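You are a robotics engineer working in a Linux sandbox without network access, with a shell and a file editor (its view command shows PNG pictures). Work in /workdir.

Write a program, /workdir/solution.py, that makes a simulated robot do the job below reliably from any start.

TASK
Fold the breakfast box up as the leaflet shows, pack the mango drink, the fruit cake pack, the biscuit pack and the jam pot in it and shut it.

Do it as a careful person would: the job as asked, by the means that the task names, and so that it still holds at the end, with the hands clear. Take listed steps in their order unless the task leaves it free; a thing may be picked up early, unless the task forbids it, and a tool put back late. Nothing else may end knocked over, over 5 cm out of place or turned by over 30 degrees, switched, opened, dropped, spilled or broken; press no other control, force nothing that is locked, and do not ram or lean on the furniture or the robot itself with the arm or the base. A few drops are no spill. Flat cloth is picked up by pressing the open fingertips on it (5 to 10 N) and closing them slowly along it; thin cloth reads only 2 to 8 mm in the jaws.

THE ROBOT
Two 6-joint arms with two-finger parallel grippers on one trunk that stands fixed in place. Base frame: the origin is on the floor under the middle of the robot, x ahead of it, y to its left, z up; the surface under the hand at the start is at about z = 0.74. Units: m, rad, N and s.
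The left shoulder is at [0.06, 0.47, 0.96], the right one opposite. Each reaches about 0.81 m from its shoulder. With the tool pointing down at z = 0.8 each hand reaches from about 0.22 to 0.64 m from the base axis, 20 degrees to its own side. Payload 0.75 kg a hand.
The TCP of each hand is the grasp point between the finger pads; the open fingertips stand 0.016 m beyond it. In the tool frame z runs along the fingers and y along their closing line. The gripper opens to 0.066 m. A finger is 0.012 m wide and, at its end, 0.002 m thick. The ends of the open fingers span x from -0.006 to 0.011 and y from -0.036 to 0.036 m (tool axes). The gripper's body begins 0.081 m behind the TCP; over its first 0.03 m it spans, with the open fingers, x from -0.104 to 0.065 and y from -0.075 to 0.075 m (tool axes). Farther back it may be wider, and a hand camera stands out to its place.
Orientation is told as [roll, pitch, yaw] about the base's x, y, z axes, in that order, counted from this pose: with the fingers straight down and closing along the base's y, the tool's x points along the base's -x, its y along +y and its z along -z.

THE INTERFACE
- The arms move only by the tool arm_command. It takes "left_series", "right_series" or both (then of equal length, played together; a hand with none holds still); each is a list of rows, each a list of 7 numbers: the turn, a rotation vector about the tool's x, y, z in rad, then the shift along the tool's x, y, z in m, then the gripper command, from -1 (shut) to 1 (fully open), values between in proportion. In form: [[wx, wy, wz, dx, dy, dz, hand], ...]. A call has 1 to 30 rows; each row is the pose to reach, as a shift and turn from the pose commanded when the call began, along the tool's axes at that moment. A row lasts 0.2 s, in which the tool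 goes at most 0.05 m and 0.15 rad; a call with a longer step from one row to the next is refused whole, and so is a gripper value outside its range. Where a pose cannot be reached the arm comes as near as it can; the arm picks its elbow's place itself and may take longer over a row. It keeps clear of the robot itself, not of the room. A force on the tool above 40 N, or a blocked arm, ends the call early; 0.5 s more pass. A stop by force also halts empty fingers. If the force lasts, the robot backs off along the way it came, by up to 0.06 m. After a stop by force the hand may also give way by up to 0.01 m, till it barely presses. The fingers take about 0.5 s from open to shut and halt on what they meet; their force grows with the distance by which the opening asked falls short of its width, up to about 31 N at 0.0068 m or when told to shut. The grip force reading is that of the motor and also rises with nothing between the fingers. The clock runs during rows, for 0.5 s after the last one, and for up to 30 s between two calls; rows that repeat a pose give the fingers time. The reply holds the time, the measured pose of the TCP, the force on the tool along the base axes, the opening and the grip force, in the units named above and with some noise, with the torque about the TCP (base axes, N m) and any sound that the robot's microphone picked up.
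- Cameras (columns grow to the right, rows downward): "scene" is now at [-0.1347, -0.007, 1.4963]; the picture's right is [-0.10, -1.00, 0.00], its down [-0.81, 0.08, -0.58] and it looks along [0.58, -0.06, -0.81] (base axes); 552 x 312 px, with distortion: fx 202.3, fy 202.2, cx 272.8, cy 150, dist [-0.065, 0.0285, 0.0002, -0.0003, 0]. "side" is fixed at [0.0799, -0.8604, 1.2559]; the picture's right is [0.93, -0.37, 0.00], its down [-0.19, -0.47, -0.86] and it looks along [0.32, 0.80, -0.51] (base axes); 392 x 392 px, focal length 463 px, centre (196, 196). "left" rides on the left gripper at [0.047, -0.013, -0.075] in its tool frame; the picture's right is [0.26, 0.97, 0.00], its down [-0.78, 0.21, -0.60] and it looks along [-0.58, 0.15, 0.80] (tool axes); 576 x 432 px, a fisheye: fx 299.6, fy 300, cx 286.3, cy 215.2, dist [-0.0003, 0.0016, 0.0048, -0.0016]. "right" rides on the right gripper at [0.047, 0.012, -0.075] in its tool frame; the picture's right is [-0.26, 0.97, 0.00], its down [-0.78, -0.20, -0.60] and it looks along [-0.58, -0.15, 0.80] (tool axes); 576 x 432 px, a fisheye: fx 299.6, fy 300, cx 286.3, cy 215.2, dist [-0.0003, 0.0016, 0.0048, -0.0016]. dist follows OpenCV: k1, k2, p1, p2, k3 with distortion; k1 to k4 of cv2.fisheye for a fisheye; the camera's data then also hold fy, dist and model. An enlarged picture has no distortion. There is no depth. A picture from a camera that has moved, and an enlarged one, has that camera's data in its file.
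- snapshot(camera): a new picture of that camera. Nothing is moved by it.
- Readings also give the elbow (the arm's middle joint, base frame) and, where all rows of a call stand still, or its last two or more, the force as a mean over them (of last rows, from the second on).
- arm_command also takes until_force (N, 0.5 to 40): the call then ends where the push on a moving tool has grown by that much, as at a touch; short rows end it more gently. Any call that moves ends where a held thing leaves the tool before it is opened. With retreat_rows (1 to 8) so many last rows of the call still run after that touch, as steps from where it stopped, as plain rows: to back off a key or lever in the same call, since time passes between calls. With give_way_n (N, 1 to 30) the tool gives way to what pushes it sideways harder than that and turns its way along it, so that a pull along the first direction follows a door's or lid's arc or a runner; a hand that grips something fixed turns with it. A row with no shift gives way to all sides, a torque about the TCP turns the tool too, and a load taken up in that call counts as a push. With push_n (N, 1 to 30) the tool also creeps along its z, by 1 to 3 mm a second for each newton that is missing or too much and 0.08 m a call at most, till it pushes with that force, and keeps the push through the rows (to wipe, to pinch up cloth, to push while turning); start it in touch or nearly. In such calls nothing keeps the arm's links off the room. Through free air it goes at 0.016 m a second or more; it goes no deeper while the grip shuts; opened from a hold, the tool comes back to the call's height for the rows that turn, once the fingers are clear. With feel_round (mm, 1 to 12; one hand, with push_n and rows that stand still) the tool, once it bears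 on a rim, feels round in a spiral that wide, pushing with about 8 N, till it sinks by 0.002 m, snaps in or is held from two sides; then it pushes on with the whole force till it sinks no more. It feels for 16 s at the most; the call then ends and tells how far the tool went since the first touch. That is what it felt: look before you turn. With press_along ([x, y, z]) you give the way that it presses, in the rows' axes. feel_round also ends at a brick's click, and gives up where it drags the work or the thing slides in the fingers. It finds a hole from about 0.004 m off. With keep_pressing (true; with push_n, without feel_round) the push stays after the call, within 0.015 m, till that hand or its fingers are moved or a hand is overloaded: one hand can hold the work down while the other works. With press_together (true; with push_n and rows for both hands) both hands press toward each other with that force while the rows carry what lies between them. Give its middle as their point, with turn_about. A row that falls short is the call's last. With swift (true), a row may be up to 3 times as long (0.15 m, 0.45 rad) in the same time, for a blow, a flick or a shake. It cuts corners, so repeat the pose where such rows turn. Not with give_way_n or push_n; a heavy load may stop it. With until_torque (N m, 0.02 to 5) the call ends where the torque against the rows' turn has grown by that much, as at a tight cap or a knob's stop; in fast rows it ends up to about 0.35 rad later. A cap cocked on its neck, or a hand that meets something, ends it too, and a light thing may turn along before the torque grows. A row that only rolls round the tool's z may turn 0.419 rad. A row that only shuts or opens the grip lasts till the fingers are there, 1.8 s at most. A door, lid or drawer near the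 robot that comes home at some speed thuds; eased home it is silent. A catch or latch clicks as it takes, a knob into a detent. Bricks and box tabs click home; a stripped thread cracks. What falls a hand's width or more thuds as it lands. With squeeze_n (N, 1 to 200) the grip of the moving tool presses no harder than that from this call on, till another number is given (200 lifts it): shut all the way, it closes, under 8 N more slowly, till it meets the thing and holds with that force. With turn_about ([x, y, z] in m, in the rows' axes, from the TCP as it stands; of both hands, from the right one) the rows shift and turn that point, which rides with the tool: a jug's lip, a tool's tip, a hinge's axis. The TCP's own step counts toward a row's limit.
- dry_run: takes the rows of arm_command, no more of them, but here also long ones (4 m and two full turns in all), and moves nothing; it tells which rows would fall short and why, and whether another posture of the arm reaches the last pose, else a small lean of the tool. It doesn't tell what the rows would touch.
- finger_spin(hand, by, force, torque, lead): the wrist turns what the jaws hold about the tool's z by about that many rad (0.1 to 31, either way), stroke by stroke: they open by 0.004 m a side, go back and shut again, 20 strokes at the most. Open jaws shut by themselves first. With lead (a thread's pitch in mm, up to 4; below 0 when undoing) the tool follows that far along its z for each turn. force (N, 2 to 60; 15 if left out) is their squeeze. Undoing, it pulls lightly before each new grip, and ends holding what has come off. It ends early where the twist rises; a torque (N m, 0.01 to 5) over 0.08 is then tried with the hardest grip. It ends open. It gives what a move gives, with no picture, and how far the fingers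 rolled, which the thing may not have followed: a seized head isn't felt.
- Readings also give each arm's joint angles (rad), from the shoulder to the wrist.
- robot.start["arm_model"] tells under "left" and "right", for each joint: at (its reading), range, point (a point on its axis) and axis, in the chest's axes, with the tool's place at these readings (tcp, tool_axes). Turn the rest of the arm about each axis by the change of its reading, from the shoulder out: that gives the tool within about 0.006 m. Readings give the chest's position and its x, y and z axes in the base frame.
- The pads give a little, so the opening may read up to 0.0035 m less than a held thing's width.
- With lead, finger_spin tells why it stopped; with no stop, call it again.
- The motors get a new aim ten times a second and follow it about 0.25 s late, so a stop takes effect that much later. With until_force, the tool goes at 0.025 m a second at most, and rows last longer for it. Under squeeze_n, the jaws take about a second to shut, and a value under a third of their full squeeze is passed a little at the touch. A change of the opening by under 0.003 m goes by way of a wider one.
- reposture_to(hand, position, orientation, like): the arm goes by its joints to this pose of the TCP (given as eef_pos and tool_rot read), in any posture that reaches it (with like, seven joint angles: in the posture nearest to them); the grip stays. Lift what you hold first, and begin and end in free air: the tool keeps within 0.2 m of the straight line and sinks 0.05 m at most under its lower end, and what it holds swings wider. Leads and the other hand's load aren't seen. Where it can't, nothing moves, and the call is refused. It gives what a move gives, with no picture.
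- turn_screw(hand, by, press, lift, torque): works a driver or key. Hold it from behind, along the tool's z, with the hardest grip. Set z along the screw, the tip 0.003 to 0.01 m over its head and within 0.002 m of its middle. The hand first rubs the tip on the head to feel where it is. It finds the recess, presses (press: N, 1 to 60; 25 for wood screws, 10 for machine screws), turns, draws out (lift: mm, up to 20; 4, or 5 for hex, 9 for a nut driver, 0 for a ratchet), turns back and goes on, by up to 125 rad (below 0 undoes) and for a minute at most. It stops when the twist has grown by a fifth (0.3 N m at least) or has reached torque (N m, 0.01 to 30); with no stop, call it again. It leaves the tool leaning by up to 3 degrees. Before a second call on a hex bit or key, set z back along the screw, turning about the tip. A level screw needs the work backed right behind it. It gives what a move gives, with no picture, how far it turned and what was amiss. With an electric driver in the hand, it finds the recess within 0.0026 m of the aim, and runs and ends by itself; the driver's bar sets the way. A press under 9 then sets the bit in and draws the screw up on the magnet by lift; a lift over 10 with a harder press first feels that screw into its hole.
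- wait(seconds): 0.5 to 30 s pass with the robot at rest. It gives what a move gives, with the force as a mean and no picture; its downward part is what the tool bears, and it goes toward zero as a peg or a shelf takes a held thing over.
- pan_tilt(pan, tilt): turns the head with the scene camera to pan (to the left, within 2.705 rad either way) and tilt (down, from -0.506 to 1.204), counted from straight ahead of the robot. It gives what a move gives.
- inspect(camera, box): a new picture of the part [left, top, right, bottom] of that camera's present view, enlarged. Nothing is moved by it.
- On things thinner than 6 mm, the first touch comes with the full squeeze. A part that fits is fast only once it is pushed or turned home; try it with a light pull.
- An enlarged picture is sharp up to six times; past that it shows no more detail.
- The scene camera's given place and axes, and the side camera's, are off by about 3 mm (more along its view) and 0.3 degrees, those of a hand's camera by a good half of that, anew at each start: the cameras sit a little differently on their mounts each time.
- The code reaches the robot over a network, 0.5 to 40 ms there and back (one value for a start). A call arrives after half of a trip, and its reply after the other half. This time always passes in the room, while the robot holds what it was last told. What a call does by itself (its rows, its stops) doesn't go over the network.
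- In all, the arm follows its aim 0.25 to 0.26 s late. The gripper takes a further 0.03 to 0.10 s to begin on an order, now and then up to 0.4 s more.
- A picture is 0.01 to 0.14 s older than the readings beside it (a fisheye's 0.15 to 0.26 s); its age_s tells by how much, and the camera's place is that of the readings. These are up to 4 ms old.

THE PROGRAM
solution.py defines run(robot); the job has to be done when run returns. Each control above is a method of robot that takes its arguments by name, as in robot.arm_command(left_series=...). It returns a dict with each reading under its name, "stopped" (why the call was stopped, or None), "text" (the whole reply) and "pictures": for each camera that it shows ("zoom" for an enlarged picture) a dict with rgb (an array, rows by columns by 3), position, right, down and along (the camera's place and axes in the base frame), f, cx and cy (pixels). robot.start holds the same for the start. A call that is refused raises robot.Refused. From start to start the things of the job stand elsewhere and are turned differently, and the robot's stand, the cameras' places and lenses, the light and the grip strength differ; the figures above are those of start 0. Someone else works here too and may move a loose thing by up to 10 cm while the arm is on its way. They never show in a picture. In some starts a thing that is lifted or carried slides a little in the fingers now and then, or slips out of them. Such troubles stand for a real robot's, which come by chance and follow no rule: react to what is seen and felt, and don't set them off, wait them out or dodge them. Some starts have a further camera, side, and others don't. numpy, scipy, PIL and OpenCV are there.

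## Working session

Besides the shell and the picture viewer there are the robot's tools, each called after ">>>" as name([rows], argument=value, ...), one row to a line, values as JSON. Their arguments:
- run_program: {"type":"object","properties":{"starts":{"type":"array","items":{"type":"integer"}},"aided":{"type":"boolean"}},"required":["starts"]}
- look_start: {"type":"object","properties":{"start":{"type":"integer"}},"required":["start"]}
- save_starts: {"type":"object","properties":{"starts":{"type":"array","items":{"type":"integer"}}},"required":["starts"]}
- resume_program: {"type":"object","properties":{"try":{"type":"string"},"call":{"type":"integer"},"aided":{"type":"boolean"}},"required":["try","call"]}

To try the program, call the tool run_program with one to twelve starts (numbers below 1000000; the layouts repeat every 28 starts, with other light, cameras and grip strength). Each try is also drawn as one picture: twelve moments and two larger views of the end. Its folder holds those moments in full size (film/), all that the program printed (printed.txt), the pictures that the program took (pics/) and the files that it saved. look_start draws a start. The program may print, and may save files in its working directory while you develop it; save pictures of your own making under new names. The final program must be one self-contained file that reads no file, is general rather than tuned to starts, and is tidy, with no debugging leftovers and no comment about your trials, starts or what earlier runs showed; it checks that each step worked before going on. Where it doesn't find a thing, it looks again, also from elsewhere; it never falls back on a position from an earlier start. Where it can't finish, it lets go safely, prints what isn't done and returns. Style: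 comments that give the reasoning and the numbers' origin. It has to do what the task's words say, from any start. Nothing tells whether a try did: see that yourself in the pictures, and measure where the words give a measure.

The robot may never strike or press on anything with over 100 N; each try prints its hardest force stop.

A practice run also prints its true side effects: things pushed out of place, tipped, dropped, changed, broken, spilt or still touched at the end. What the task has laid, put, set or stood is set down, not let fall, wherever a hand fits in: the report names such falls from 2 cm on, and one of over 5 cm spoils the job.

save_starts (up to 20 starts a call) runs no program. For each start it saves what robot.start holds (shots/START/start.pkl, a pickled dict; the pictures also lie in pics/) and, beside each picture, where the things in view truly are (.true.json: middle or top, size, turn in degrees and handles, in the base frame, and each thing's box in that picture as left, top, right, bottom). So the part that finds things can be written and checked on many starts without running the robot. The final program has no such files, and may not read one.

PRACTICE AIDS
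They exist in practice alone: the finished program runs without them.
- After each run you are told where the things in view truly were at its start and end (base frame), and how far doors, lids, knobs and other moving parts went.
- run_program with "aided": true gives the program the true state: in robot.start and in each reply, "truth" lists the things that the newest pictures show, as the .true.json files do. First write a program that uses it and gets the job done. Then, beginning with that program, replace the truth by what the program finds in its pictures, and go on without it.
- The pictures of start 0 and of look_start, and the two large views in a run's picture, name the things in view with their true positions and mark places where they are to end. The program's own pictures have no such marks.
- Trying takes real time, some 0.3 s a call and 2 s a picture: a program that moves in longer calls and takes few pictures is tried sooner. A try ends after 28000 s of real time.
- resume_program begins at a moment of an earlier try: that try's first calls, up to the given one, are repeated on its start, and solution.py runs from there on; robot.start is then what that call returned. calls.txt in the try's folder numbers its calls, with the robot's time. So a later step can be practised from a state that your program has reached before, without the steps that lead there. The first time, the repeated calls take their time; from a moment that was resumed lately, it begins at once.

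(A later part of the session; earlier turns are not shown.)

```bash
cd /workdir && cat src/e_job.py src/f_fold.py
```

```text
def hand(heading, lean_x=0.0, lean_y=0.0):
    """Tool axes: fingers down, the camera's side toward heading, the wrist leant toward x and y (all in degrees)."""
    c, s = np.cos(np.radians(heading)), np.sin(np.radians(heading))
    return rotmat(np.radians([-lean_y, lean_x, 0])) @ np.array([[c, s, 0], [s, -c, 0], [0, 0, -1]])


OPEN = 66.0
SCENE_SPREAD = [0.003, 0.003, 0.005, 0.005, 0.005, 0.005]
MOUNT_SPREAD = [0.0017, 0.0017, 0.0025, 0.003, 0.003, 0.003]
JOINT_SPREAD = [0.012, 0.008, 0.012, 0.025, 0.03, 0.05]
PLAY_SPREAD = [0.0006, 0.0006, 0.0006, 0.002, 0.002, 0.002]


def loose(values, spreads):
    return [(values, k, spread) for k, spread in enumerate(spreads)]


class Bench(Body):
    def __init__(self, robot):
        super().__init__(robot)
        self.box = Box()
        self.items = breakfast()
        self.mounts = {name: np.zeros(6) for name in ('scene', 'left', 'right')}
        self.scene = None
        self.tries = 0
        self.fore, self.rear = self.arms

    def free(self, arm, x, y, z, heading=180, lean_x=0, lean_y=0, gap=OPEN):
        """A waypoint in the base frame, given for the left arm and mirrored for the right one."""
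        s = arm.side
        return np.array([x, y * s, z]), hand(heading * s, lean_x, lean_y * s), gap / 1000

    def at(self, mm, R, gap=0.0, spot=(0, 0, 0), push=(0, 0, 0)):
        """A waypoint in the box's frame for a spot of the hand (tool axes, from between the fingertips)."""
        B = self.box.axes()
        return self.box.point(mm - R @ spot), B @ R * [1, self.box.mirror, 1], gap / 1000, B @ push

    def where(self, arm, spot=(0, 0, 0)):
        return self.box.local(arm.tip + arm.R @ np.multiply(spot, [1, self.box.mirror, 1]) / 1000)

    def above(self, arm, waypoint, z):
        """The waypoint raised to z mm over the table, or as near to that as the arm gets."""
        tip, R, gap = waypoint[:3]
        rises = np.arange(TABLE + z / 1000 - tip[2], 0, -0.005)
        return tip + next((rise for rise in rises if arm.margin(tip + rise * UP, R) > 0), 0) * UP, R, gap

    def raised(self, arm, z):
        return self.above(arm, (*arm.aim, arm.gap), z)

    def travel(self, goals, height=90):
        """Up, across and down to each hand's first waypoint, then on through its others."""
        paths = {}
        for arm, path in goals.items():
            start, (end, R, gap) = self.raised(arm, height), self.above(arm, path[0], height)
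            q0, q1 = arm.joints_for(*start[:2]), arm.joints_for(end, R)
            across = [(start[0] + (end - start[0]) * u, arm.fk(q0 + (q1 - q0) * u + arm.offset)[1], gap)
                      for u in (0.25, 0.5, 0.75, 1)]
            paths[arm] = [start] + across + path
        self.move(paths)

    def headroom(self):
        return max(90, (np.concatenate(self.box.rims())[:, 2].max() - TABLE) * 1000 + 30)

    def parked(self, arm):
        return [self.free(arm, 0.36, 0.45, 0.93)]

    def park(self):
        self.travel({arm: self.parked(arm) for arm in self.arms}, height=self.headroom())
        if self.astray:
            self.reset()

    def hand_view(self, arm):
        return View(self.robot.snapshot(camera=arm.name)['pictures'][arm.name], self.mounts[arm.name], arm)

    def head_view(self, points):
        uv = self.scene.project(points)
        limit = np.array(self.scene.shape[::-1]) - 1.0
        frame = np.r_[np.clip(uv.min(0) - 8, 0, limit - 20), np.clip(uv.max(0) + 8, 20, limit)]
        return View(self.robot.inspect(camera='scene', box=frame.tolist())['pictures']['zoom'], self.mounts['scene'])

    def box_view(self):
        return self.head_view(np.concatenate(self.box.rims()))

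    def look_around(self):
        self.scene = View(self.robot.snapshot(camera='scene')['pictures']['scene'], self.mounts['scene'])
        return self.scene

    def box_unknowns(self):
        return loose(self.box.pose, (0.03, 0.03, 0.15))

    def find_box(self):
        """Searches the whole table, and again with the head turned if the box does not show."""
        for pan in (0.0, 0.35, -0.35):
            self.call('pan_tilt', pan=pan, tilt=0.95)
            self.call('wait', seconds=0.5)
            self.box.pose[:2] = 0.4, 0
            if search_box(self.box, self.look_around(), np.radians(np.arange(0, 360, 6))) > 0.5:
                fit(self.box, [self.scene], self.box_unknowns(), (6, 4, 3))
                return
        raise Failed('the box is not to be seen')

    def calibrate(self):
        self.park()
        self.find_box()
        views = [self.box_view()]
        for pose in ((0.47, 0.25, 0.87, 110, 15, 0), (0.42, 0.17, 0.85, 90, 0, 20), (0.34, 0.19, 0.86, 100, -8, -12),
                     (0.33, 0.14, 0.85, 175, -12, 5), (0.43, 0.15, 0.87, 235, 5, 12)):
            self.move({arm: [self.free(arm, *pose)] for arm in self.arms}, hold=2)
            views += [self.hand_view(arm) for arm in self.arms]
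        views.append(self.box_view())
        unknowns = self.box_unknowns() + loose(self.mounts['scene'], SCENE_SPREAD)
        for arm in self.arms:
            unknowns += loose(arm.offset, JOINT_SPREAD) + loose(self.mounts[arm.name], MOUNT_SPREAD)
        for view in views[1:-1]:
            unknowns += loose(view.play, PLAY_SPREAD)
        count, error = fit(self.box, views, unknowns, (45, 45, 30, 20, 12, 8, 6, 5, 5))
        self.note('calibrated', (count, round(error, 2)))
        for arm in self.arms:
            arm.read(self.reply)
            p, R = arm.fk(arm.aim_q + arm.offset)
            arm.aim = p + R @ TIP, R
        if count < 900 or error > 0.4:
            raise Failed('the cameras do not agree on where the blank lies')
        self.box.mirror = -1 if np.cos(self.box.pose[2]) > 0 else 1
        self.fore, self.rear = self.arms[::self.box.mirror]

    def locate(self, *arms, creases=()):
        views = [self.box_view()] + [self.hand_view(arm) for arm in arms]
        unknowns = self.box_unknowns()
        fit(self.box, views[:1], unknowns, (20, 12, 8))
        unknowns += [(self.box.angles, name, 15.0) for name in creases]
        if arms:
            unknowns += loose(views[0].play, [0.002] * 2 + [0.001] * 3 + [0.01])
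        count, _ = fit(self.box, views, unknowns, (20, 12, 8, 5, 5))
        self.note('located', (count, round(float(views[0].bare(self.box)), 3)))
        if count < 30 or views[0].bare(self.box) > 0.08:
            raise Failed('the box is not where it was')
        return views

    def confirm(self, views, complaint, **otherwise):
        """Fails if there is card where the box would have it only with the other angles."""
        card, area = sum(view.doubt(self.box, otherwise) for view in views)
        self.note('doubt', (otherwise, round(card), round(area)))
        if card > 0.2 * area + 30:
            self.box.angles.update(otherwise)
            raise Failed(complaint)


HEEL = (-5, 0, 0)
X, Y = np.eye(3)[:2]
# Where the blank lies while each side is folded: ahead, toward its front (m) and turned (degrees).
PLACES = {'far': (0.374, 0.062, 10), 'near': (0.445, 0.04, 0), 'packing': (0.395, 0.02, 0)}


def spin(axis, degrees):
    return turn(axis, np.radians(degrees))


class Folder(Bench):
    def way(self, arm):
        """Toward this arm's shoulder along the box's y."""
        return 1 if arm is self.rear else -1

    def pressing(self, arm, x, y, z=CARD, force=0, heading=-85, lean=-25):
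        heading *= self.way(arm)
        R = hand(heading) @ spin(Y, -lean)
        return self.at((x, y, z), R, 0, HEEL, -UP * force)

    def hold(self, arm, x, y, force, standby=0, **style):
        other = self.other(arm)
        self.travel({arm: [self.pressing(arm, x, y, z, f, **style) for z, f in ((12, 0), (CARD, 0), (CARD, force))],
                     other: [self.at((0, 260 * self.way(other), 100), hand(standby))]})

    def place(self, x, y, turned):
        """The box's pose with the middle of its base x ahead and y toward its front, turned by so many degrees."""
        box = self.box
        yaw = np.radians(90 + (90 + turned) * box.mirror)
        return np.array([x, y * box.mirror, yaw + np.round((box.pose[2] - yaw) / (2 * np.pi)) * 2 * np.pi])

    def slide(self, goal, leeway=1):
        """Drags the blank to this pose under a fingertip of each hand, in short strokes, as the fingers slip on it."""
        box = self.box

        def finger(arm, spot, pose, force=0, up=0):
            tip = box.point((*spot, CARD + up), pose)
            return tip, hand(105 * arm.side, -5, 8 * arm.side), 0.0, -UP * force

        def ease(arm, spot):
            ends = [finger(arm, spot, pose) for pose in (box.pose, box.pose + stroke)]
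            ahead = ends[0][0][0]
            x, y, _ = box.local(0.25 * ends[0][0] + 0.75 * ends[1][0])
            on_card = min(80 - abs(x), y + 197, 356 - y) / 70
            on_table = 10 * (ahead - box.point((0, 70, 0))[0]) + 0.3
            return (min(0.15, on_card, on_table, 2 * (0.58 - ahead), *(arm.margin(*end[:2]) for end in ends))
                    + abs(spot[1]) / 1e4 - abs(spot[0]) / 1e5)

        for attempt in range(14):
            missing = goal - box.pose
            self.note('missing', np.round(missing * [1000, 1000, 57.3]))
            if (abs(missing) < leeway * np.array([0.005, 0.008, 0.03])).all():
                return
            stroke = missing * min(1.2, 0.07 / (np.linalg.norm(missing[:2]) + 0.25 * abs(missing[2])))
            chosen = {arm: max(((x, y) for x in range(-60, 61, 20) for y in (-175, -120, -60, 120, 180, 240, 300, 335)
                                if y * self.way(arm) > 0), key=lambda spot: ease(arm, spot)) for arm in self.arms}
            self.travel({arm: [finger(arm, spot, box.pose, force, up) for force, up in ((0, 10), (0, 0), (10, 0))]
                         for arm, spot in chosen.items()}, height=15 if attempt and not any(box.angles.values()) else 90)
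            paths = {}
            for arm, spot in chosen.items():
                paths[arm] = [finger(arm, spot, box.pose + stroke * u, 10) for u in (0.25, 0.5, 0.75, 1)]
                drag = 5 * unit(paths[arm][-1][0] - paths[arm][0][0])
                paths[arm] = [(tip, R, gap, push + drag) for tip, R, gap, push in paths[arm]]
            self.move(paths, step=0.012)
            self.move({arm: [self.raised(arm, 15)] for arm in self.arms})
            search_box(box, self.look_around(), box.pose[2] + stroke[2] * np.linspace(0, 1, 6))
            self.locate()
        raise Failed('the box does not slide')

    def other(self, arm):
        return self.fore if arm is self.rear else self.rear

    def lift_edge(self, arm, name, crease, edge, along, heading, push):
        """Raises a flat panel to 72 degrees; returns the spot of the finger that it then leans on."""
        _, hinge, way, _ = PANELS[crease]
        edge, inward = np.array([*edge, 0.0]), -np.array([*way, 0.0])
        radius = np.dot(edge[:2] - hinge, way)
        upright = hand(heading)
        corner, face = upright.T @ (5 * along - 33 * inward), upright.T @ (-33 * inward)

        def axes(lean, pitch, yaw):
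            return (spin(np.cross(along, inward), yaw) @ spin(np.cross(inward, UP), lean)
                    @ spin(np.cross(along, UP), pitch) @ upright)

        def walk(depth, z, lean=11, pitch=-3, yaw=12, share=1.0, down=0):
            return self.at(edge + depth * inward + (floor + z) * UP, axes(lean, pitch, yaw), OPEN, corner,
                           inward * share * push - UP * down)

        floor, lift = 0, (4.5, 3, 6)[self.tries % 3]
        self.travel({arm: [walk(-7.5, 50, share=0)] * 2}, height=self.headroom())
        self.locate(arm)
        self.move({arm: [walk(-7.5, z, share=0) for z in (8, 3)] + [walk(-7.5, 0, share=0, down=3)]})
        self.move({arm: [walk(1, 0, share=0.1, down=4), walk(1, 0, down=3), walk(1, 0, down=2)]}, step=0.005)
        self.say(arm, 'felt', corner)
        floor = np.clip(self.where(arm, corner)[2], -3, 1.5)
        self.move({arm: [walk(1, 0.55 * lift, pitch=8), walk(1, lift, pitch=20)]}, swing=0.06)
        self.move({arm: [walk(1, lift, 13, 20, -4), walk(1, lift, 22, 20, -8)]}, swing=0.06)
        self.say(arm, 'hooked', corner)
        self.move({arm: [walk(1 + radius * (1 - np.cos(a)), radius * np.sin(a), 22, 20, -8)
                         for a in np.radians([14, 21, 28])]}, step=0.004)
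        self.say(arm, 'arc', corner)
        path = []
        for angle, over, lean, pitch, share in ((36, 6, 22, 15, 0.8), (46, 12, 22, 10, 0.6), (58, 17, 20, 5, 0.5),
                                                (72, 18, 15, 0, 0.4)):
            R = axes(lean, pitch, -0.4 * pitch)
            tip = self.box.folded(name, edge, **{crease: angle}) + R[:, 2] * over
            path.append(self.at(tip, R, OPEN, face, inward * share * push))
        self.move({arm: path}, step=0.008)
        self.say(arm, 'up', face)
        return face

    def settle(self, arm, rows=0):
        for _ in range(2):
            self.move({arm: [(*arm.aim, arm.gap, arm.push + (arm.aim[0] - arm.tip) * 700)]}, hold=rows)

    def expect_card(self, arm, name):
        self.say(arm, 'has ' + name)
        if arm.opening < 0.001:
            raise Failed(f'the {name} is not between the fingers')

    def fold_side(self, side):
        s, name, arm = SIDES[side], side + ' side', self.fore
        y, (ahead, aside, turned) = -62, PLACES[side]
        self.slide(self.place(ahead - 0.014 * (self.tries % 2), aside, turned))
        self.hold(self.rear, -15, 38, 26, standby=-60 * s)
        face = self.lift_edge(arm, name, name, (146.5 * s, y), -s * Y, -90 * s, 10)

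        def behind(angle, radius=38, force=0):
            point, normal = self.box.underside(name, ((96.5 + radius) * s, y), **{name: angle})
            return self.at(point, hand(-90 * s, 0, -12), OPEN, face, normal * force)

        self.move({arm: [behind(92, force=5)]}, step=0.015)
        self.box.angles[name] = 88
        self.locate(creases=[name])
        self.move({arm: [behind(112, force=6), behind(131, force=6)]}, step=0.015)
        self.settle(arm, 10)
        self.say(arm, 'over', face)
        self.box.angles[name] = 128
        self.confirm([self.box_view()], f'the {name} still lies flat', **{name: 0})
        self.move({arm: [behind(95), behind(62), behind(62, 70)]}, step=0.02)
        self.box.angles[name] = 75

    def fold_ear(self, arm, side):
        s, w = SIDES[side], self.way(arm)
        name = side + (' back ear' if arm is self.rear else ' front ear')
        R = self.stirring(arm, s)

        def behind(angle, force=0, up=0):
            point, normal = self.box.underside(name, ((96.5 + 42) * s, (88 + 36) * w), **{name: angle})
            return self.at(point - 7 * normal + up * UP, R, spot=(0, 0, -12), push=normal * force)

        self.travel({arm: [behind(-25, up=50)] * 2})
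        self.locate(arm)
        self.move({arm: [behind(-25)] + [behind(a, 2) for a in range(0, 151, 15)]}, step=0.012)
        self.settle(arm, 10)
        self.say(arm, name)
        self.move({arm: [behind(a) for a in (120, 90, 65)] + [behind(65, up=50)] * 2}, step=0.02)
        self.box.angles.update({name: 86, side + ' side': 66})
        self.confirm(self.locate(arm), f'the {name} still stands out', **{name: 0})

    def fold_ears(self, side):
        if self.tries:
            self.slide(self.place(*PLACES[side]), leeway=3)
            self.hold(self.rear, -15, 38, 20)
        self.fold_ear(self.fore, side)
        self.hold(self.fore, -15, -60, 12, 30)
        self.fold_ear(self.rear, side)
        self.straighten(side)

    def straighten(self, side):
        s, name, arm = SIDES[side], side + ' side', self.rear

        def behind(angle, up=0, force=0):
            point, normal = self.box.underside(name, (146.5 * s, 76), **{name: angle})
            return self.at(point + 8 * s * X + up * UP, self.stirring(arm, s), spot=(0, 0, -10), push=normal * force)

        self.move({arm: [behind(52, 50), behind(52), behind(70), behind(92, force=3)]}, step=0.02, hold=2)
        self.say(arm, 'straight')
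        self.move({arm: [behind(72, 12), behind(60, 45)]}, step=0.015)
        self.box.angles[name] = 75

    def stirring(self, arm, s):
        w = self.way(arm)
        return hand(45, 16, 22) if s < 0 < w else hand(30 * w, 0, 17 * w)

    def bracing(self, side, z=CARD, force=0, shut=0.0, out=0):
        s, upright = SIDES[side], hand(-90)
        lean = 12 if s > 0 else 25
        gap = OPEN + shut * (34 * np.cos(np.radians(lean)) + 48.5 * np.sin(np.radians(lean)) - 8 - OPEN)
        return self.at(((64 + out) * s, 40, z), spin(Y, -s * lean) @ spin(X, -20) @ upright, gap,
                       upright.T @ (-s * gap / 2, 5, 0), -UP * force)

    def brace(self, side):
        self.move({arm: [self.raised(arm, 100)] for arm in self.arms})
        self.locate(creases=['far side', 'near side'])
        self.slide(self.place(*PLACES['near']), leeway=5)
        self.travel({self.rear: [self.bracing(side, 8, out=12), self.bracing(side, 8), self.bracing(side), self.bracing(side, force=22)],
                     self.fore: [self.at((0, -260, 100), hand(0))]}, height=self.headroom())
        self.move({self.rear: [self.bracing(side, force=22, shut=u / 6) for u in range(1, 7) for _ in range(2)]})
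        self.box.angles[side + ' side'] = 90
        self.say(self.rear, 'braced')
        self.locate(creases=[side + ' side'])
        self.note('side', self.box.angles[side + ' side'])
        if self.box.angles[side + ' side'] < 78:
            raise Failed('the far side does not stand upright')

    def fold_front(self):
        arm = self.fore
        self.brace('far')
        self.lift_edge(arm, 'inner', 'front', (0, -197), X, 0, 9)

        def clamp(front, bend, gap=0):
            point, normal = self.box.underside('inner', (0, -142.5), front=front, top=bend, inner=0)
            return self.at(point + normal * max(gap, CARD) / 2, hand(0, 0, front + bend - 90), gap)

        self.move({arm: [clamp(74, 2, gap) for gap in np.linspace(1000 * arm.gap, 16, 5)]}, step=0.02)
        self.settle(arm)
        self.move({arm: [(*clamp(74, 2, gap)[:3], arm.push) for gap in (11, 6, 0)]}, hold=2)
        self.expect_card(arm, 'front')
        snug = arm.opening
        self.move({arm: [clamp(*state) for state in ((68, 22), (52, 45), (32, 70), (18, 88), (12, 98))]}, step=0.01, swing=0.08)
        lost = np.clip(14000 * (arm.opening - snug), 0, 14)
        self.move({arm: [clamp(7, 103 + lost)]}, swing=0.08, hold=12)
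        self.say(arm, 'bent')
        self.move({arm: [clamp(28, 78), clamp(48, 42), clamp(48, 42, 16)]}, step=0.015, hold=1)
        self.say(arm, 'back')
        tip, R = arm.aim
        self.move({arm: [(tip, R, 0.05), (tip - 0.065 * R[:, 2], R, 0.066)]})
        self.box.angles.update(front=37, top=48)

    def roll_front(self):
        arm = self.fore

        def behind(y, z, force=0):
            return self.at((0, y, z), hand(0, 0, -45), 42, (0, 21, 0), Y * force)

        def over(bend, force, radius=35, backing=10):
            lean = np.interp(bend, (72, 95, 120, 160), (29, 24, 16, -10))
            point, _ = self.box.underside('inner', (0, -149.5 - radius), front=90, top=min(bend, 85), inner=max(bend - 85, 0))
            gap = 3.5 * round((point[1] + 92) / np.cos(np.radians(lean)) / 3.5)
            point[1] = gap * np.cos(np.radians(lean)) - 92
            return self.at(point, hand(0, 0, -lean), gap, (0, -gap / 2, 0), backing * Y - force * UP)

        if self.tries:
            self.brace('far')
        self.travel({arm: [behind(-192, 39)]}, height=100)
        self.locate(creases=['front', 'top'])
        self.move({arm: [behind(y, 42, force) for y, force in ((-135, 1), (-116, 2), (-105, 4), (-92, 10))]}, step=0.012)
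        self.say(arm, 'backed', (0, 21, 0))
        self.move({arm: [over(95, 6)]}, step=0.008, hold=2)
        self.say(arm, (95, 6))
        self.move({arm: [over(72, 0, backing=13)]}, step=0.008, hold=2)
        self.say(arm, (72, 0), (0, 500 * arm.opening, 0))
        if self.where(arm, (0, 500 * arm.opening, 0))[1] < -97:
            raise Failed('the front wall has fallen back')
        bend = 95
        for _ in range(10):
            self.move({arm: [over(bend + 12, 14)]}, step=0.008, hold=5)
            _, y, z = self.where(arm, (0, -500 * arm.opening, 0))
            bend = 90 + np.degrees(np.arctan2(55 - z, y + 84))
            self.say(arm, round(bend), (0, -500 * arm.opening, 0))
            if bend > 120:
                break
        self.move({arm: [over(145, 3, 38), over(155, 0, 41), over(160, 0, 41)]}, step=0.004, hold=3)
        self.say(arm, 'rolled', (0, -500 * arm.opening, 0))
        self.move({arm: [self.at((0, -86, 14), hand(0, 0, 8), push=4 * UP)]}, hold=5)
        self.say(arm, 'pinched')
        if arm.opening > 0.027:
            raise Failed('the inner wall does not come down')
        self.box.angles.update({'front': 90, 'top': 82, 'inner': 98, 'near side': 89, 'far side': 89,
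                                'near front ear': 90, 'far front ear': 90})

    def on_wall(self, z=20, gap=0, tilt=0, force=0):
        R, pivot = spin(X, tilt), np.array([0, -93, 0])
        return self.at(pivot + R @ (0, 5, z), R @ hand(0), gap, push=-force * UP)

    def grip_wall(self):
        arm = self.fore
        self.travel({arm: [self.on_wall(90, 44)], self.rear: self.parked(self.rear)}, height=self.headroom())
        if self.astray:
            self.reset()
        self.locate(arm, creases=['back'])
        self.move({arm: [self.on_wall(20, 44), self.on_wall()]}, hold=3)
        self.expect_card(arm, 'front wall')

    def press_home(self):
        arm = self.fore

        def on_top(z, force=0):
            return self.at((0, -87, z), hand(-90, 0, 8), 44, push=-force * UP)

        self.move({arm: [self.on_wall(z, 44) for z in (20, 20, 20, 80)] + [on_top(90)]}, hold=1)
        self.locate(arm, creases=['back'])
        self.move({arm: [on_top(55), on_top(55, 24)]}, hold=12)
        self.say(arm, 'home')
        self.move({arm: [on_top(55), on_top(90)]})
        self.say(arm, 'free')

    def seat_tabs(self):
        arm = self.fore
        if self.tries:
            self.grip_wall()
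        else:
            self.move({arm: [self.on_wall(24)]}, hold=2)
            self.move({self.rear: [self.bracing('far', 6, 0, 1)] + [self.bracing('far', z) for z in (6, 6, 90)]
                       + [self.at((0, 300, 120), hand(0))]})
        for force in (18, 20, 22):
            self.move({arm: [self.on_wall(24, 4), self.on_wall(18, 4, force=8), self.on_wall(14, 4, force=force)]}, step=0.004, hold=3)
            self.say(arm, 'seated')
            self.move({arm: [self.on_wall(14, 4), self.on_wall(14, 4), self.on_wall(14, 13), self.on_wall(24, 13)]}, hold=1)
            if self.clicks >= 2:
                break
        self.press_home()
        if self.clicks < 2:
            raise Failed('the tabs do not click into their slots')
```

```bash
cd /workdir && cat src/g_lid.py src/h_pack.py src/i_job.py src/j_run.py
```

```text
class LidFolder(Folder):
    def carry(self, x, y, turned, tilt=0):
        self.box.pose[:] = self.place(x, y, turned)
        self.move({self.fore: [self.on_wall(tilt=tilt)]}, step=0.015, swing=0.06, hold=1, carrying=True)

    def raise_lid(self):
        arm = self.rear

        def leading(tilt, back, gap=0, out=0):
            T, pivot = spin(X, tilt), np.array([0, -93, 0])
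            R = hand(0, 0, 90 - tilt - back)
            return self.at(pivot + T @ (self.box.folded('lid', (0, 299 + out + back / 10, CARD / 2), back=back) - pivot), R, gap)

        self.grip_wall()
        self.travel({arm: [self.free(arm, 0.37, 0.42, 0.97, 180, 0, 40)]})
        self.move({self.fore: [self.on_wall(tilt=12)]}, swing=0.06)
        self.carry(0.4, -0.02, -12, tilt=28)
        self.move({arm: [leading(27, -2, OPEN, 85)]})
        self.move({arm: [leading(27, -2, gap) for gap in (OPEN, OPEN, 45, 25, 10, 0)]}, step=0.02, hold=2)
        self.expect_card(arm, 'lid')
        states = (22, 8), (16, 20), (8, 36), (0, 52), (0, 66), (0, 80), (0, 94)
        self.move({self.fore: [self.on_wall(tilt=tilt) for tilt, _ in states], arm: [leading(*state) for state in states]},
                  step=0.02, swing=0.06, hold=5)
        self.say(arm, 'upright')
        self.move({arm: [leading(0, back) for back in (78, 63, 48)] + [leading(0, 48, 45), leading(0, 40, 45), leading(0, 33, 45, 80)]})
        self.box.angles.update(back=26)

    def present(self, ahead):
        """Holds the box by its front wall where the rear hand can work on the lid."""
        if self.tries:
            self.grip_wall()
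        self.carry(ahead, -0.01, -10)
        self.locate(creases=['back'])

    def clamping(self, name, spot, heading, tilt, gap=0, out=0, **angles):
        """The fingertips on either side of a spot of the lid's panels; upright: the hand's axes when these stand up."""
        origin, *ends = self.box.folded(name, np.r_[np.zeros((1, 3)), np.eye(3)] + (*spot, CARD / 2), **angles)
        R = (ends - origin).T @ spin(X, -90) @ hand(heading, tilt)
        return self.at(origin - out * R[:, 2], R, gap)

    def catch(self, name, spot, heading, tilt, back):
        """Comes down round the end of the sloping lid, leads it up to the angle back and grips it."""
        arm, box = self.rear, self.box
        R = hand(heading, 0, 14)

        def under(angle, beyond=0, up=0):
            point = box.folded(name, (spot[0], spot[1] + beyond, 0), back=angle) - up * R[:, 2]
            return self.at(point, R, OPEN, hand(heading).T @ Y * OPEN / 2)

        self.travel({arm: [under(9.5, 42, 110), under(9.5, 42)]}, height=self.headroom())
        self.move({arm: [under(11.5)] + [under(angle, -7) for angle in (20, 32, 44, back - 8)]
                   + [self.clamping(name, spot, heading, tilt, gap, -gap / 9, back=back) for gap in (OPEN, 45, 25, 10, 0)]},
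                  step=0.02, hold=2)
        self.expect_card(arm, name)

    def fold_wing(self, side):
        s, name, arm = SIDES[side], side + ' wing', self.rear
        grip = name, (124 * s, 281), 90 + 90 * s, 26 * s
        ahead, back = {'near': (0.432, 68), 'far': (0.39, 58)}[side]

        def bent(angle, gap=0, out=0):
            return self.clamping(*grip, gap, out, **{'back': back, name: angle})

        self.present(ahead)
        self.catch(*grip, back)
        self.move({arm: [bent(angle) for angle in range(8, 159, 15)]}, swing=0.135, hold=25)
        self.expect_card(arm, name)
        self.move({arm: [bent(angle) for angle in (136, 114, 92)] + [bent(92, 30)] * 3 + [bent(92, 30, 50)] * 2}, swing=0.135)
        self.box.angles.update({name: 88, 'back': 26})
        self.confirm(self.locate(creases=['back']), f'the {name} still stands out', **{name: 0})

    def fold_flap(self):
        arm = self.rear
        grip = 'flap', (0, 328), 0, 0

        def bent(back, angle, gap=0, out=0):
            return self.clamping(*grip, gap, out, back=back, flap=angle)

        self.present(0.39)
        self.catch(*grip, 70)
        self.move({arm: [bent(*state) for state in ((60, 25), (47, 50), (34, 72), (22, 92), (14, 110))]}, step=0.02, hold=8)
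        self.say(arm, 'over')
        self.move({arm: [bent(26, 64)] + [bent(26, 64, 30)] * 3 + [bent(26, 64, 30, 60)] * 2}, step=0.02)
        self.box.angles.update(back=24, flap=60)
        self.confirm(self.locate(creases=['back']), 'the flap still stands out', flap=0)

    def set_out(self):
        if self.tries:
            self.grip_wall()
        self.carry(*PLACES['packing'])
        self.press_home()

    def shut_lid(self):
        fore, rear, box = self.fore, self.rear, self.box

        def behind(angle, radius, lean, gap):
            point, _ = box.underside('back', (0, 91.5 + radius), back=angle)
            return self.at(point, hand(0, 0, lean), gap, (0, gap / 2 + 2, 0))

        def on_lid(angle, force=2, backing=0):
            point, normal = box.underside('lid', (0, 142.7 + 57), back=90, lid=angle)
            lean = min(60, np.degrees(np.arccos((93.5 - point[1]) / (OPEN + 2))))
            return self.at(point, hand(0, 0, lean), OPEN, (0, OPEN / 2 + 2, 0), normal * force - Y * backing)

        def before(y, z, force=0):
            return self.at((0, y, z), hand(0, 0, -40), 0, (0, -2, 0), Y * force)

        def on_flap(lid, flap, force=0, away=0):
            point, normal = box.underside('flap', (0, 315.6 + 27), back=90, lid=lid, flap=flap)
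            return before(*(point - away * normal)[1:], force)

        def slope(lid, flap):
            box.angles.update(back=90, lid=lid, flap=flap)
            self.locate(creases=['lid'])
            self.note('slope', round(float(box.angles['lid']), 1))
            return box.angles['lid']

        self.park()
        self.travel({fore: [before(-115, 28)], rear: [behind(5, 255, 36, 0)]})
        self.locate(creases=['back', 'lid'])
        self.move({fore: [before(-94, 28)]}, step=0.01)
        sweep = ((6, 212, 36, 0), (15, 203, 36, 0), (28, 198, 38, 0), (42, 192, 44, OPEN), (56, 182, 52, OPEN),
                 (70, 160, 60, OPEN), (82, 125, 60, OPEN))
        self.move({rear: [behind(*state) for state in sweep] + [on_lid(0)]}, step=0.02)
        self.say(rear, 'upright')
        self.move({rear: [on_lid(angle) for angle in (12, 25, 38)]}, step=0.006)
        self.say(rear, 'astride')
        for angles in ((45, 52), (60, 66)):
            self.move({rear: [on_lid(angle) for angle in angles]}, step=0.004, hold=1)
            self.say(rear, (angles, round(1000 * float(np.linalg.norm(rear.aim[0] - rear.tip)))))
            if np.linalg.norm(rear.aim[0] - rear.tip) > 0.013:
                raise Failed('a wing sits on a side wall')
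        for lid in (66, 62, 58):
            self.move({fore: [before(-150, 60)], rear: [on_lid(lid)]}, step=0.02, hold=1)
            seen = slope(lid, 58)
            self.move({fore: [on_flap(seen, 30, away=15)]}, step=0.02)
            states = (45, 0), (62, 0), (84, 3), (108, 6)
            self.move({fore: [on_flap(seen, *state) for state in states], rear: [on_lid(lid, 1, 0.6 * force) for _, force in states]},
                      step=0.009, hold=1)
            self.say(fore, 'flap in')
            self.move({fore: [on_flap(79, 103, 6)], rear: [on_lid(81, 5, 3)]}, step=0.006, hold=1)
            self.say(fore, 'entered')
            if slope(79, 100) > 77.5:
                break
        else:
            raise Failed('the flap sits on the front wall')
        self.move({fore: [before(-100, 70), before(-100, 115)], rear: [on_lid(81, 5)]})
        self.say(fore, 'left')
        self.move({fore: [self.at((0, -62, z), hand(0, 0, -20), push=-force * UP) for z, force in ((110, 0), (80, 0), (56, 2))],
                   rear: [on_lid(81, 5)] * 2 + [on_lid(88)]}, step=0.012, hold=3)
        self.say(fore, 'down')
        self.move({arm: [self.raised(arm, 130)] for arm in self.arms})
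        box.angles.update(back=90, lid=90, flap=90)
        self.park()
        self.call('wait', seconds=3)
        # From the head a lid that has sprung up is seen edge on, so both hands look as well.
        self.move({arm: [self.at((0, 260 * self.way(arm), 90), hand(90 * self.way(arm), 0, 25 * self.way(arm)), OPEN)] for arm in self.arms}, hold=2)
        views = self.locate(*self.arms)
        for otherwise in ({'lid': 50, 'back': 50}, {'lid': 75}, {'flap': 10}, {'near wing': 30}, {'far wing': 30}):
            self.confirm(views, 'the lid is not shut', **otherwise)


# Where the food is looked for: what the two arms can reach, and a little more.
REACHED = (0.15, 0.75, -0.72, 0.72)
# Height of the fingertips over the table while they grip food that lies on it.
GRIP_Z = 8.0
# The edge of the plate that the arms stand on, and the far side of the work place, where the leaflet stands.
PLATE = np.array([(0.2, y, z) for y in np.arange(-0.7, 0.7, 0.01) for z in (0.8, 0.82, 0.845)])
LEAFLET = np.array([(0.65, y, z) for y in np.arange(-0.22, 0.22, 0.01) for z in np.arange(0.76, 1.0, 0.02)])


def elbow_room(tip, R, gap, points):
    """The least distance in mm of these points from the hand: its rail, bracket, camera and fingers."""
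    g = 500 * gap
    parts = [(-35, 35, -75, 75, -127, -97), (-106, -30, -25, 25, -141, -91), (27, 63, -33, 33, -111, -76)]
    for width, thickness, start, end in ((6, 4, -16, 0), (11, 11, -41, -16), (20, 28, -97, -41)):
        parts += [(-width, width, g, g + thickness, start, end), (-width, width, -g - thickness, -g, start, end)]
    low, high = np.reshape(parts, (-1, 3, 2)).transpose(2, 0, 1)
    mm = ((points - tip) @ R * 1000)[:, None]
    outside = np.maximum(low - mm, mm - high)
    return (np.linalg.norm(np.maximum(outside, 0), axis=-1) + np.minimum(outside.max(-1), 0)).min(initial=50)


class Packer(LidFolder):
    def recognise(self, item, view, radius, limit):
        x, y, _ = item.pose
        found = item.sightings(view, (x - radius, x + radius, y - radius, y + radius))
        self.note(item, found)
        if found and found[0][0] < limit:
            item.misfit, item.pose, item.size = found[0][0], np.array(found[0][1]), found[0][2]
            return True
        return False

    def lies_still(self, item, arm):
        """Whether the hand's camera finds the item about where it was thought to be."""
        misfit, pose, size = item.misfit, item.pose, item.size
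        if not self.recognise(item, self.hand_view(arm), 0.13, 12):
            raise Failed(f'the {item.name} is not under the hand')
        turned = 0 if item.round() else (item.pose[2] - pose[2] + np.pi / 2) % np.pi - np.pi / 2
        item.pose[2] = pose[2] + turned
        still = np.linalg.norm(item.pose[:2] - pose[:2]) < 0.016 and abs(turned) < 0.25
        # Glare on the wrapper takes a part off the coloured patch; the earlier estimate is then the better one.
        if still and item.misfit > max(5, misfit):
            item.misfit, item.pose, item.size = misfit, pose, size
        return still

    def spot(self, item):
        """Looks for the item in the head's picture, then closely at each likely place."""
        for _, pose, _ in item.sightings(self.scene, REACHED)[:4:2]:
            item.pose = np.array(pose)
            if self.recognise(item, self.head_view(block(200, 300, 40) / 1000 + [*pose[:2], TABLE]), 0.12, 7.5):
                return True
        return False

    def survey(self, items):
        """Finds these items; the arms make way, and at last their own cameras search, if one is hidden."""
        missing = list(items)
        for place in (None, (0.33, 0.13, 1.03), (0.3, 0.45, 1.0), (0.45, 0.62, 1.0)):
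            if place:
                self.travel({arm: [self.free(arm, *place)] for arm in self.arms}, height=self.headroom())
            self.look_around()
            missing = [item for item in missing if not self.spot(item)]
            if not missing:
                return
        for place in ((x, y, 0.95) for y in (0.55, 0.35, 0.15) for x in (0.28, 0.44)):
            self.move({arm: [self.free(arm, *place)] for arm in self.arms}, hold=2)
            for arm in self.arms:
                view = self.hand_view(arm)
                for item in list(missing):
                    item.pose = np.array([arm.tip[0] + 0.1, arm.tip[1], 0])
                    if self.recognise(item, view, 0.22, 9):
                        missing.remove(item)
            if not missing:
                return
        raise Failed(f'the {missing[0].name} is nowhere to be seen')

    def inside(self, item):
        return abs(self.box.local([*item.pose[:2], TABLE])).max() < 90

    def obstacles(self, item):
        return np.concatenate(self.box.rims() + [other.outline() for other in self.items if other is not item])

    def gripping(self, pose, z, gap, flip, pitch, lean=0):
        """A waypoint over food at this pose, with the fingers closing across it."""
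        R = hand(np.degrees(pose[2]) + flip) @ spin(X, lean) @ spin(Y, pitch)
        return np.array([*pose[:2], TABLE + z / 1000]), R, gap / 1000

    def plan_grip(self, item, goals, z):
        """Chooses the arm, how it takes the item and the goal, for most room and reach at both ends."""
        points, width = np.r_[self.obstacles(item), PLATE, LEAFLET], item.size[1]

        def ease(arm, pose, z, *style):
            low, high = (self.gripping(pose, height, *style) for height in (z, 175))
            near = points[np.linalg.norm(points - low[0], axis=1) < 0.2]
            return min(elbow_room(*low, near) + 3, 50 * arm.margin(*low[:2]), 50 * arm.margin(*high[:2]))

        options = []
        for arm in self.arms:
            for pitch in (0, -10, 10, -20, 20, -30, 30):
                take = max((min(ease(arm, item.pose, GRIP_Z, gap, flip, pitch, lean), 0.6 * (gap - width))
                            - abs(lean) / 4, gap, flip, pitch, lean)
                           for flip in range(0, 360, 30 if item.round() else 180)
                           for gap in (OPEN, width + 8) for lean in (0, -10, 10))
                put = max((min(ease(arm, goal, z, width + 8, flip, pitch), 12), -k, flip)
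                          for k, goal in enumerate(goals) for flip in (0, 180))
                options.append((min(take[0], put[0]) + 0.2 * (take[0] + put[0]) - abs(pitch) / 10,
                                (arm, take[1:], goals[-put[1]], (put[2], pitch))))
        score, plan = max(options, key=lambda option: option[0])
        self.note('plan', (round(float(score), 1), plan[0].name, plan[1], plan[3]))
        return plan

    def take(self, item, goals, z):
        """Grips the item once the hand's camera has seen it lie still under the fingers; returns the plan."""
        looks = []
        for _ in range(8):
            if not any(looks[-1:]):
                plan = arm, (gap, *style), _, _ = self.plan_grip(item, goals, z)
            inside = self.inside(item)
            hover = self.gripping(item.pose, 66 if inside else item.size[2] + 25, OPEN, *style)
            near = np.linalg.norm(hover[0] - arm.tip) < 0.03
            if near:
                self.move({arm: [hover]}, hold=1)
            else:
                self.travel({arm: [hover] * 2, self.other(arm): self.parked(self.other(arm))}, height=self.headroom())
            looks.append(self.lies_still(item, arm))
            if looks[-2:] == [True, True]:
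                break
        else:
            raise Failed(f'the {item.name} does not lie still')
        try:
            heights = max(item.size[2] + 12, 62 * inside), GRIP_Z + CARD * inside
            self.move({arm: [self.gripping(item.pose, height, gap, *style) for height in heights]}, step=0.012, until_force=22)
        except OutOfReach:
            if arm.tip[2] > TABLE + (item.size[2] - 9) / 1000:
                raise
        self.move({arm: [(*arm.aim, 0.0)]}, hold=5, squeeze_n=item.squeeze)
        self.say(arm, 'gripped')
        if not -8 < 1000 * arm.opening - item.size[1] < 4:
            raise Failed(f'the {item.name} is not rightly in the fingers')
        return plan

    def headway(self, item, tip, R, points):
        """The least height of the fingertips that takes the item over these points, even if it slides down to them."""
        length, width, height = np.divide(item.size, 1000)
        points = points[np.linalg.norm((points - tip)[:, :2], axis=1) < 0.2]
        across = unit(R[:, 1] * [1, 1, 0])
        under = (abs((points - tip) @ np.c_[np.cross(UP, across), across]) < [length / 2 + 0.02, width / 2 + 0.015]).all(1)
        z = points[under, 2].max(initial=TABLE) + height + 0.008
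        while elbow_room([*tip[:2], z], R, width, np.r_[points, PLATE]) < 6:
            z += 0.01
        return z

    def route(self, arm, item, end, R):
        """Waypoints that carry the item to above end: as low as the things on the way allow, with one rise and one descent."""
        start, points = arm.aim[0], self.obstacles(item)
        shares = np.linspace(0, 1, max(int(np.linalg.norm(end - start) / 0.025) + 2, 10))
        poses = list(zip(start + np.outer(shares, end - start), arm.turning(arm.aim, (end, R), np.minimum(3 * shares, 1))))
        z = np.pad([self.headway(item, *pose, points) for pose in poses], 1, 'edge')
        z = np.minimum(np.maximum.accumulate(z)[2:], np.maximum.accumulate(z[::-1])[:1:-1])
        return [(np.array([*tip[:2], height]), axes, 0.0) for (tip, axes), height in zip(poses, z)]

    def convey(self, item, goals, floor=0):
        """Picks the item up and sets it down at one of the goals, on a floor so many mm over the table."""
        arm, _, goal, style = self.take(item, goals, GRIP_Z + floor)
        width, origin = arm.opening, arm.aim
        end, R, _ = self.gripping(goal, 1000 * (origin[0][2] - TABLE) + floor - CARD * self.inside(item), 0, *style)

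        def bring(*pose):
            path = self.route(arm, item, *pose)
            for leg, step in ((path[:1], 0.012), (path[1:], 0.028), ([(*pose, 0.0)], 0.012)):
                self.move({arm: leg}, step=step, carrying=True)
                if arm.opening < width - 0.008:
                    raise Failed(f'the {item.name} has slipped out')

        try:
            bring(end, R)
        except Failed:
            # What is still in the fingers is put back, not dropped.
            self.call('wait', seconds=1.5)
            if arm.opening > 0.02:
                bring(*origin)
            raise
        self.say(arm, 'put')
        item.pose, item.misfit, short = goal, 0, arm.tip[2] - end[2]
        self.move({arm: [(*arm.aim, min(width + 0.011, OPEN / 1000))]}, hold=2, squeeze_n=200)
        self.move({arm: [self.raised(arm, 75)] * 2}, step=0.02)
        self.lies_still(item, arm)
        if short > 0.02:
            raise Failed(f'the {item.name} has not come down')

    def slot(self, item):
        """The item's place in the box: the jam and the biscuits toward the right arm, the others lengthwise beside them."""
        x, yaw, ys = {'jam pot': (-42, 90, (57, -44)), 'biscuit pack': (38, 0, (49, -41)),
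                      'mango drink': (-42, 90, (-17, 32)), 'fruit cake pack': (38, 90, (-22, 33))}[item.name]
        return np.array([*self.box.point((x, ys[self.fore is self.right], 0))[:2], self.box.pose[2] + np.radians(yaw)])

    def take_stock(self):
        self.park()
        self.survey(self.items)
        self.locate(creases=['back'] if self.box.angles['back'] else [])

    def stow(self, item):
        self.locate(creases=['back'])
        if (abs(self.place(*PLACES['packing']) - self.box.pose) > [0.035, 0.05, 0.25]).any():
            self.grip_wall()
            self.carry(*PLACES['packing'])
            self.press_home()
            self.take_stock()
        self.park()
        self.survey([item])
        self.convey(item, [self.slot(item)], CARD)
        self.locate(creases=['back'])
        # Clear of where the wings and the flap come down.
        x, y, _ = self.box.local(item.outline()).T
        self.note('lies', np.round([abs(x).max(), y.min(), y.max()]))
        if abs(x).max() > 92 or y.min() < -82 or y.max() > 95:
            raise Failed(f'the {item.name} is in the way of the lid')


class Job(Packer):
    done = 0

    def in_the_way(self, item):
        """Whether the sliding blank or the folding hands would meet this item."""
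        box, outline = self.box, item.outline()[:, :2]
        x, y = (outline * [1, box.mirror]).T
        rim = box.local(np.concatenate(box.rims()[::2]))[::3]
        swept = np.concatenate([box.point(rim, pose) for pose in np.linspace(box.pose, self.place(*PLACES['far']), 6)])
        return (((x < 0.56) & (-0.375 < y) & (y < 0.295)).any()
                or np.linalg.norm(swept[:, None, :2] - outline, axis=2).min() < 0.025)

    def lay_bys(self, item):
        """Free places beside the work, on the item's own side, the nearest first."""
        side = np.sign(item.pose[1])
        ys = np.arange(0.37 if side == self.box.mirror else 0.43, 0.53, 0.03)

        def merit(pose):
            room = min(np.linalg.norm(self.obstacles(item)[:, :2] - pose[:2], axis=1).min(), 0.085)
            return room - 0.05 * np.linalg.norm(pose[:2] - item.pose[:2])

        poses = [np.array([x, side * y, 0]) for x in np.arange(0.4, 0.57, 0.04) for y in ys]
        return sorted(poses, key=merit, reverse=True)[:2]

    def set_aside(self, item):
        if self.tries:
            self.survey(self.items)
        if self.in_the_way(item):
            self.convey(item, self.lay_bys(item))

    def let_go(self):
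        """Stops pushing, opens the fingers a little, draws them out along themselves and parks the hands."""
        paths = {}
        for arm in self.arms:
            tip, R, gap = arm.tip, arm.aim[1], min(arm.opening + 0.02, OPEN / 1000)
            paths[arm] = [(tip, R, arm.gap), (tip, R, gap), (tip, R, gap), (tip - 0.04 * R[:, 2], R, gap)]
        self.move(paths, step=0.015, squeeze_n=200)
        self.park()

    def attempt(self, step, *args, limit=6):
        for self.tries in range(limit):
            try:
                if self.tries:
                    self.let_go()
                    self.find_box()
                return step(*args)
            except Failed as failure:
                if self.tries == limit - 1:
                    raise
                print(f'Trying again: {failure}.')

    def steps(self):
        """The job in the leaflet's order: what each step achieves, its method and its arguments."""
        steps = [('finding the blank', self.calibrate), ('finding the food', self.take_stock)]
        steps += [('making room', self.set_aside, item) for item in self.items]
        for side in ('far', 'near'):
            steps += [('folding the sides', self.fold_side, side), ('folding the ears', self.fold_ears, side)]
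        steps += [('folding the front', self.fold_front), ('rolling the front', self.roll_front),
                  ('locking the front', self.seat_tabs), ('raising the lid', self.raise_lid),
                  *(('folding the wings', self.fold_wing, side) for side in SIDES),
                  ('folding the flap', self.fold_flap), ('packing', self.set_out), ('packing', self.take_stock)]
        steps += [(f'packing the {item.name}', self.stow, item) for item in self.items]
        return steps + [('shutting the lid', self.shut_lid)]

    def work(self):
        for _, step, *args in self.steps()[self.done:]:
            self.attempt(step, *args)
            self.done += 1
            self.mark(f'{step.__name__}{self.done}')

    def give_up(self, failure):
        left = dict.fromkeys(step[0] for step in self.steps()[self.done:])
        print(f'Giving up: {failure}. Not done: {", ".join(left)}.')
        try:
            self.let_go()
        except Failed as stop:
            print(f'The hands are not parked: {stop}.')


def run(robot):
    job = Job(robot)
    try:
        job.work()
    except Failed as failure:
        job.give_up(failure)
    else:
        print('The box is folded, packed and shut.')
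```

```bash
cd /workdir && cat dev/harness.py dev/ex.py dev/e13.py dev/sum.sh dev/ed.py; ls; ls runs 2>/dev/null | tail -5; df -h . | tail -1; nproc
```

```text
# ---- development harness ----
import pickle, traceback, os
np.set_printoptions(precision=4, suppress=True, linewidth=220)
TRUE={'front':'front wall','top':'wall top','inner':'inner wall','back':'back wall','lid':'lid','flap':'lid flap','sideR':'right side','sideL':'left side','earBR':'right back ear','earBL':'left back ear','earFR':'right front ear','earFL':'left front ear','wingR':'right lid wing','wingL':'left lid wing'}
class Logged:
    def __init__(s,robot):
        s._r=robot; s.first=s.start=robot.start; s.Refused=robot.Refused; s.log=[]; s.T={}; s.seen=set(); s.note(robot.start); s.keys=None; s.only=None; s.extra=None
    def note(s,r):
        if r.get('truth'):
            s.seen={t['name'] for t in r['truth']}
            for t in r['truth']: s.T[t['name']]=t
            b='breakfast box back wall'
            if b not in s.seen and {'breakfast box lid','breakfast box'}<=s.seen:
                B=s.T['breakfast box']; d=np.subtract(s.T['breakfast box lid']['pivot'],B['centre']); s.T[b]=dict(now=round(float(np.degrees(np.arctan2(d[2],np.hypot(*d[:2])-.0915)))))
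    def ang(s,*names): return ' '.join(f"{n}={s.T['breakfast box '+TRUE[n]]['now']}"+('' if 'breakfast box '+TRUE[n] in s.seen else '?') for n in (names or s.only or TRUE) if 'breakfast box '+TRUE[n] in s.T and (names or abs(s.T['breakfast box '+TRUE[n]]['now'])>0.9))
    def box(s): t=s.T['breakfast box']; return t['centre'],t['yaw'],t['tilt']
    def __getattr__(s,n):
        if n.startswith('__'): raise AttributeError(n)
        f=getattr(s._r,n)
        def g(**a):
            r=f(**a); s.note(r); s.log.append((n,a,r,s.extra() if s.extra else None))
            odd={k:v for k,v in r.items() if k not in s.start and 'joints allow' not in k and 'mean force' not in k and k not in('truth','stops so far')}
            if (odd or r.get('stopped')) and n not in('inspect','snapshot','dry_run'): print('   !!',len(s.log),(r.get('stopped') or '').split(';')[0][11:],{k:v for k,v in odd.items() if 'stopped' not in k} or '')
            return r
        return g
def run(robot):
    global LG
    import sys
    import types
    m=sys.modules['sol']=types.ModuleType('sol')
    for k,v in list(globals().items()):
        if isinstance(v,(type,types.FunctionType)) and getattr(v,'__module__','')==Arm.__init__.__module__: v.__module__='sol'; setattr(m,k,v)
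    keep=sys.stdout; sys.stdout=open('dev.txt','w',buffering=1)
    LG=Logged(robot)
    try: experiment(LG)
    except Exception: print(*[f"{f.name}:{f.lineno}" for f in traceback.extract_tb(sys.exc_info()[2])[1:]],"Error",repr(sys.exc_info()[1]))
    finally:
        sys.stdout=keep
        pickle.dump((LG.first,LG.log),open('log.pkl','wb'))


def true_pose(truth):
    T={t['name']:t for t in truth}; b=T['breakfast box']; A=[0j]; Bp=[complex(*b['centre'][:2])]
    for k,c in (('front',-91.5j),('back',91.5j),('sideR',96.5),('sideL',-96.5)):
        if 'breakfast box '+TRUE[k] in T: A.append(c); Bp.append(complex(*T['breakfast box '+TRUE[k]]['pivot'][:2]))
    if all(abs(T.get('breakfast box '+n,{'now':9})['now'])<2 for n in('lid','back wall')):
        for k,c in (('lid',142.7j),('flap',315.6j),('wingR',92+229.4j),('wingL',-92+229.4j)):
            if 'breakfast box '+TRUE[k] in T: A.append(c); Bp.append(complex(*T['breakfast box '+TRUE[k]]['pivot'][:2]))
    A=np.array(A)/1000; Bp=np.array(Bp)
    z=np.sum((Bp-Bp.mean())*np.conj(A-A.mean()))+.003*np.exp(1j*np.radians(b['yaw'])); z/=abs(z); c=Bp.mean()-z*A.mean()
    return c.real,c.imag,float(np.angle(z))
def err(j):
    if 'breakfast box' not in LG.T: return ''
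    d=j.box.pose-true_pose([LG.T[n] for n in LG.seen|{'breakfast box'}]); d[2]=(d[2]+np.pi)%(2*np.pi)-np.pi
    return 'err'+str(np.round(d*[1000,1000,57.3],1))+(f" tilt {LG.box()[2]}" if LG.box()[2] else '')
def show(j,arm=None,tag='',spot=(0,0,0)):
    print(tag,len(LG.log),j.reply['time_s'],*((arm.name[0],np.round(j.where(arm,spot),1),'F',np.round(arm.force@j.box.axes()),round(arm.opening*1000,1)) if arm else ()),LG.ang(),err(j))
def mark(j,tag):
    """a moment to resume from"""
    pickle.dump(({k:v for k,v in j.__dict__.items() if k!='robot'},LG.T,len(LG.log)),open(tag+'.pkl','wb')); print('MARK',tag,len(LG.log),j.reply['time_s'],LG.ang(),err(j))
def restore(cls,robot,src,tag):
    d,T,n=pickle.load(open(f'/workdir/runs/{src}/{tag}.pkl','rb')); j=cls.__new__(cls); j.__dict__.update(d); j.robot=robot
    robot.T={**T,**robot.T}; robot.log=[None]*n
    if type(robot._r).__name__=='Fake': robot._r.fake(j)
    return j
def say(s,arm=None,tag='',spot=(0,0,0)):
    show(s,arm,tag,spot)
    if type(LG._r).__name__!='Fake': pickle.dump(({k:v for k,v in s.__dict__.items() if k!='robot'},LG.T,len(LG.log)),open(f'{len(LG.log)}.pkl','wb'))
Bench.say=say
def note(s,what,found):
    if isinstance(what,str): return print('  ',what,found)
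    if not found: return print('   see',what.name,'nothing')
    c,p,size=found[0]; t=LG.T.get(what.name)
    print('   see',what.name[:5],round(c,1),np.round(np.multiply(p,[1000,1000,57.3])),'' if size==what.shapes[0][0] else size,*(['err',np.round((np.subtract(p[:2],t['centre'][:2]))*1000),round((np.degrees(p[2])-t['yaw']+90)%180-90),'tilt',t.get('tilt')] if t and what.name in LG.seen else []))
Bench.note=note
Bench.mark=mark
def peek(s,tag,*arms):
    s.box_view(); [s.hand_view(a) for a in arms]; mark(s,'peek_'+tag.replace(' ','_'))
Bench.peek=peek
def experiment(robot):
    j=Job(robot); j.work(); j.box_view(); mark(j,'shut')
#!/bin/bash
for d in /workdir/runs/$1*; do echo == $(basename $d); grep -E "Trying|!!|Error|MARK shut " $d/dev.txt | grep -v "!!.*left the tool" | grep -v "!!.*click" | sed -E 's/\.[0-9]\??( |$)/ /g' | cut -c1-200; done
def edit(p,*pairs):
    p='/workdir/'+p; s=open(p).read()
    for a,b in pairs:
        if isinstance(a,tuple):
            i=s.index(a[0]); k=s.index(a[1],i) if a[1] else len(s); s=s[:i]+b+s[k:]
        else:
            assert a in s,(p,a); s=s.replace(a,b)
    open(p,'w').write(s)
dev
keep
last.sh
mk.sh
pics
runs
shots
solution.py
src
start0
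063_start43
063_start49
063_start50
063_start54
063_start55
/dev/vda        252G   43G   39G  53% /
2
```

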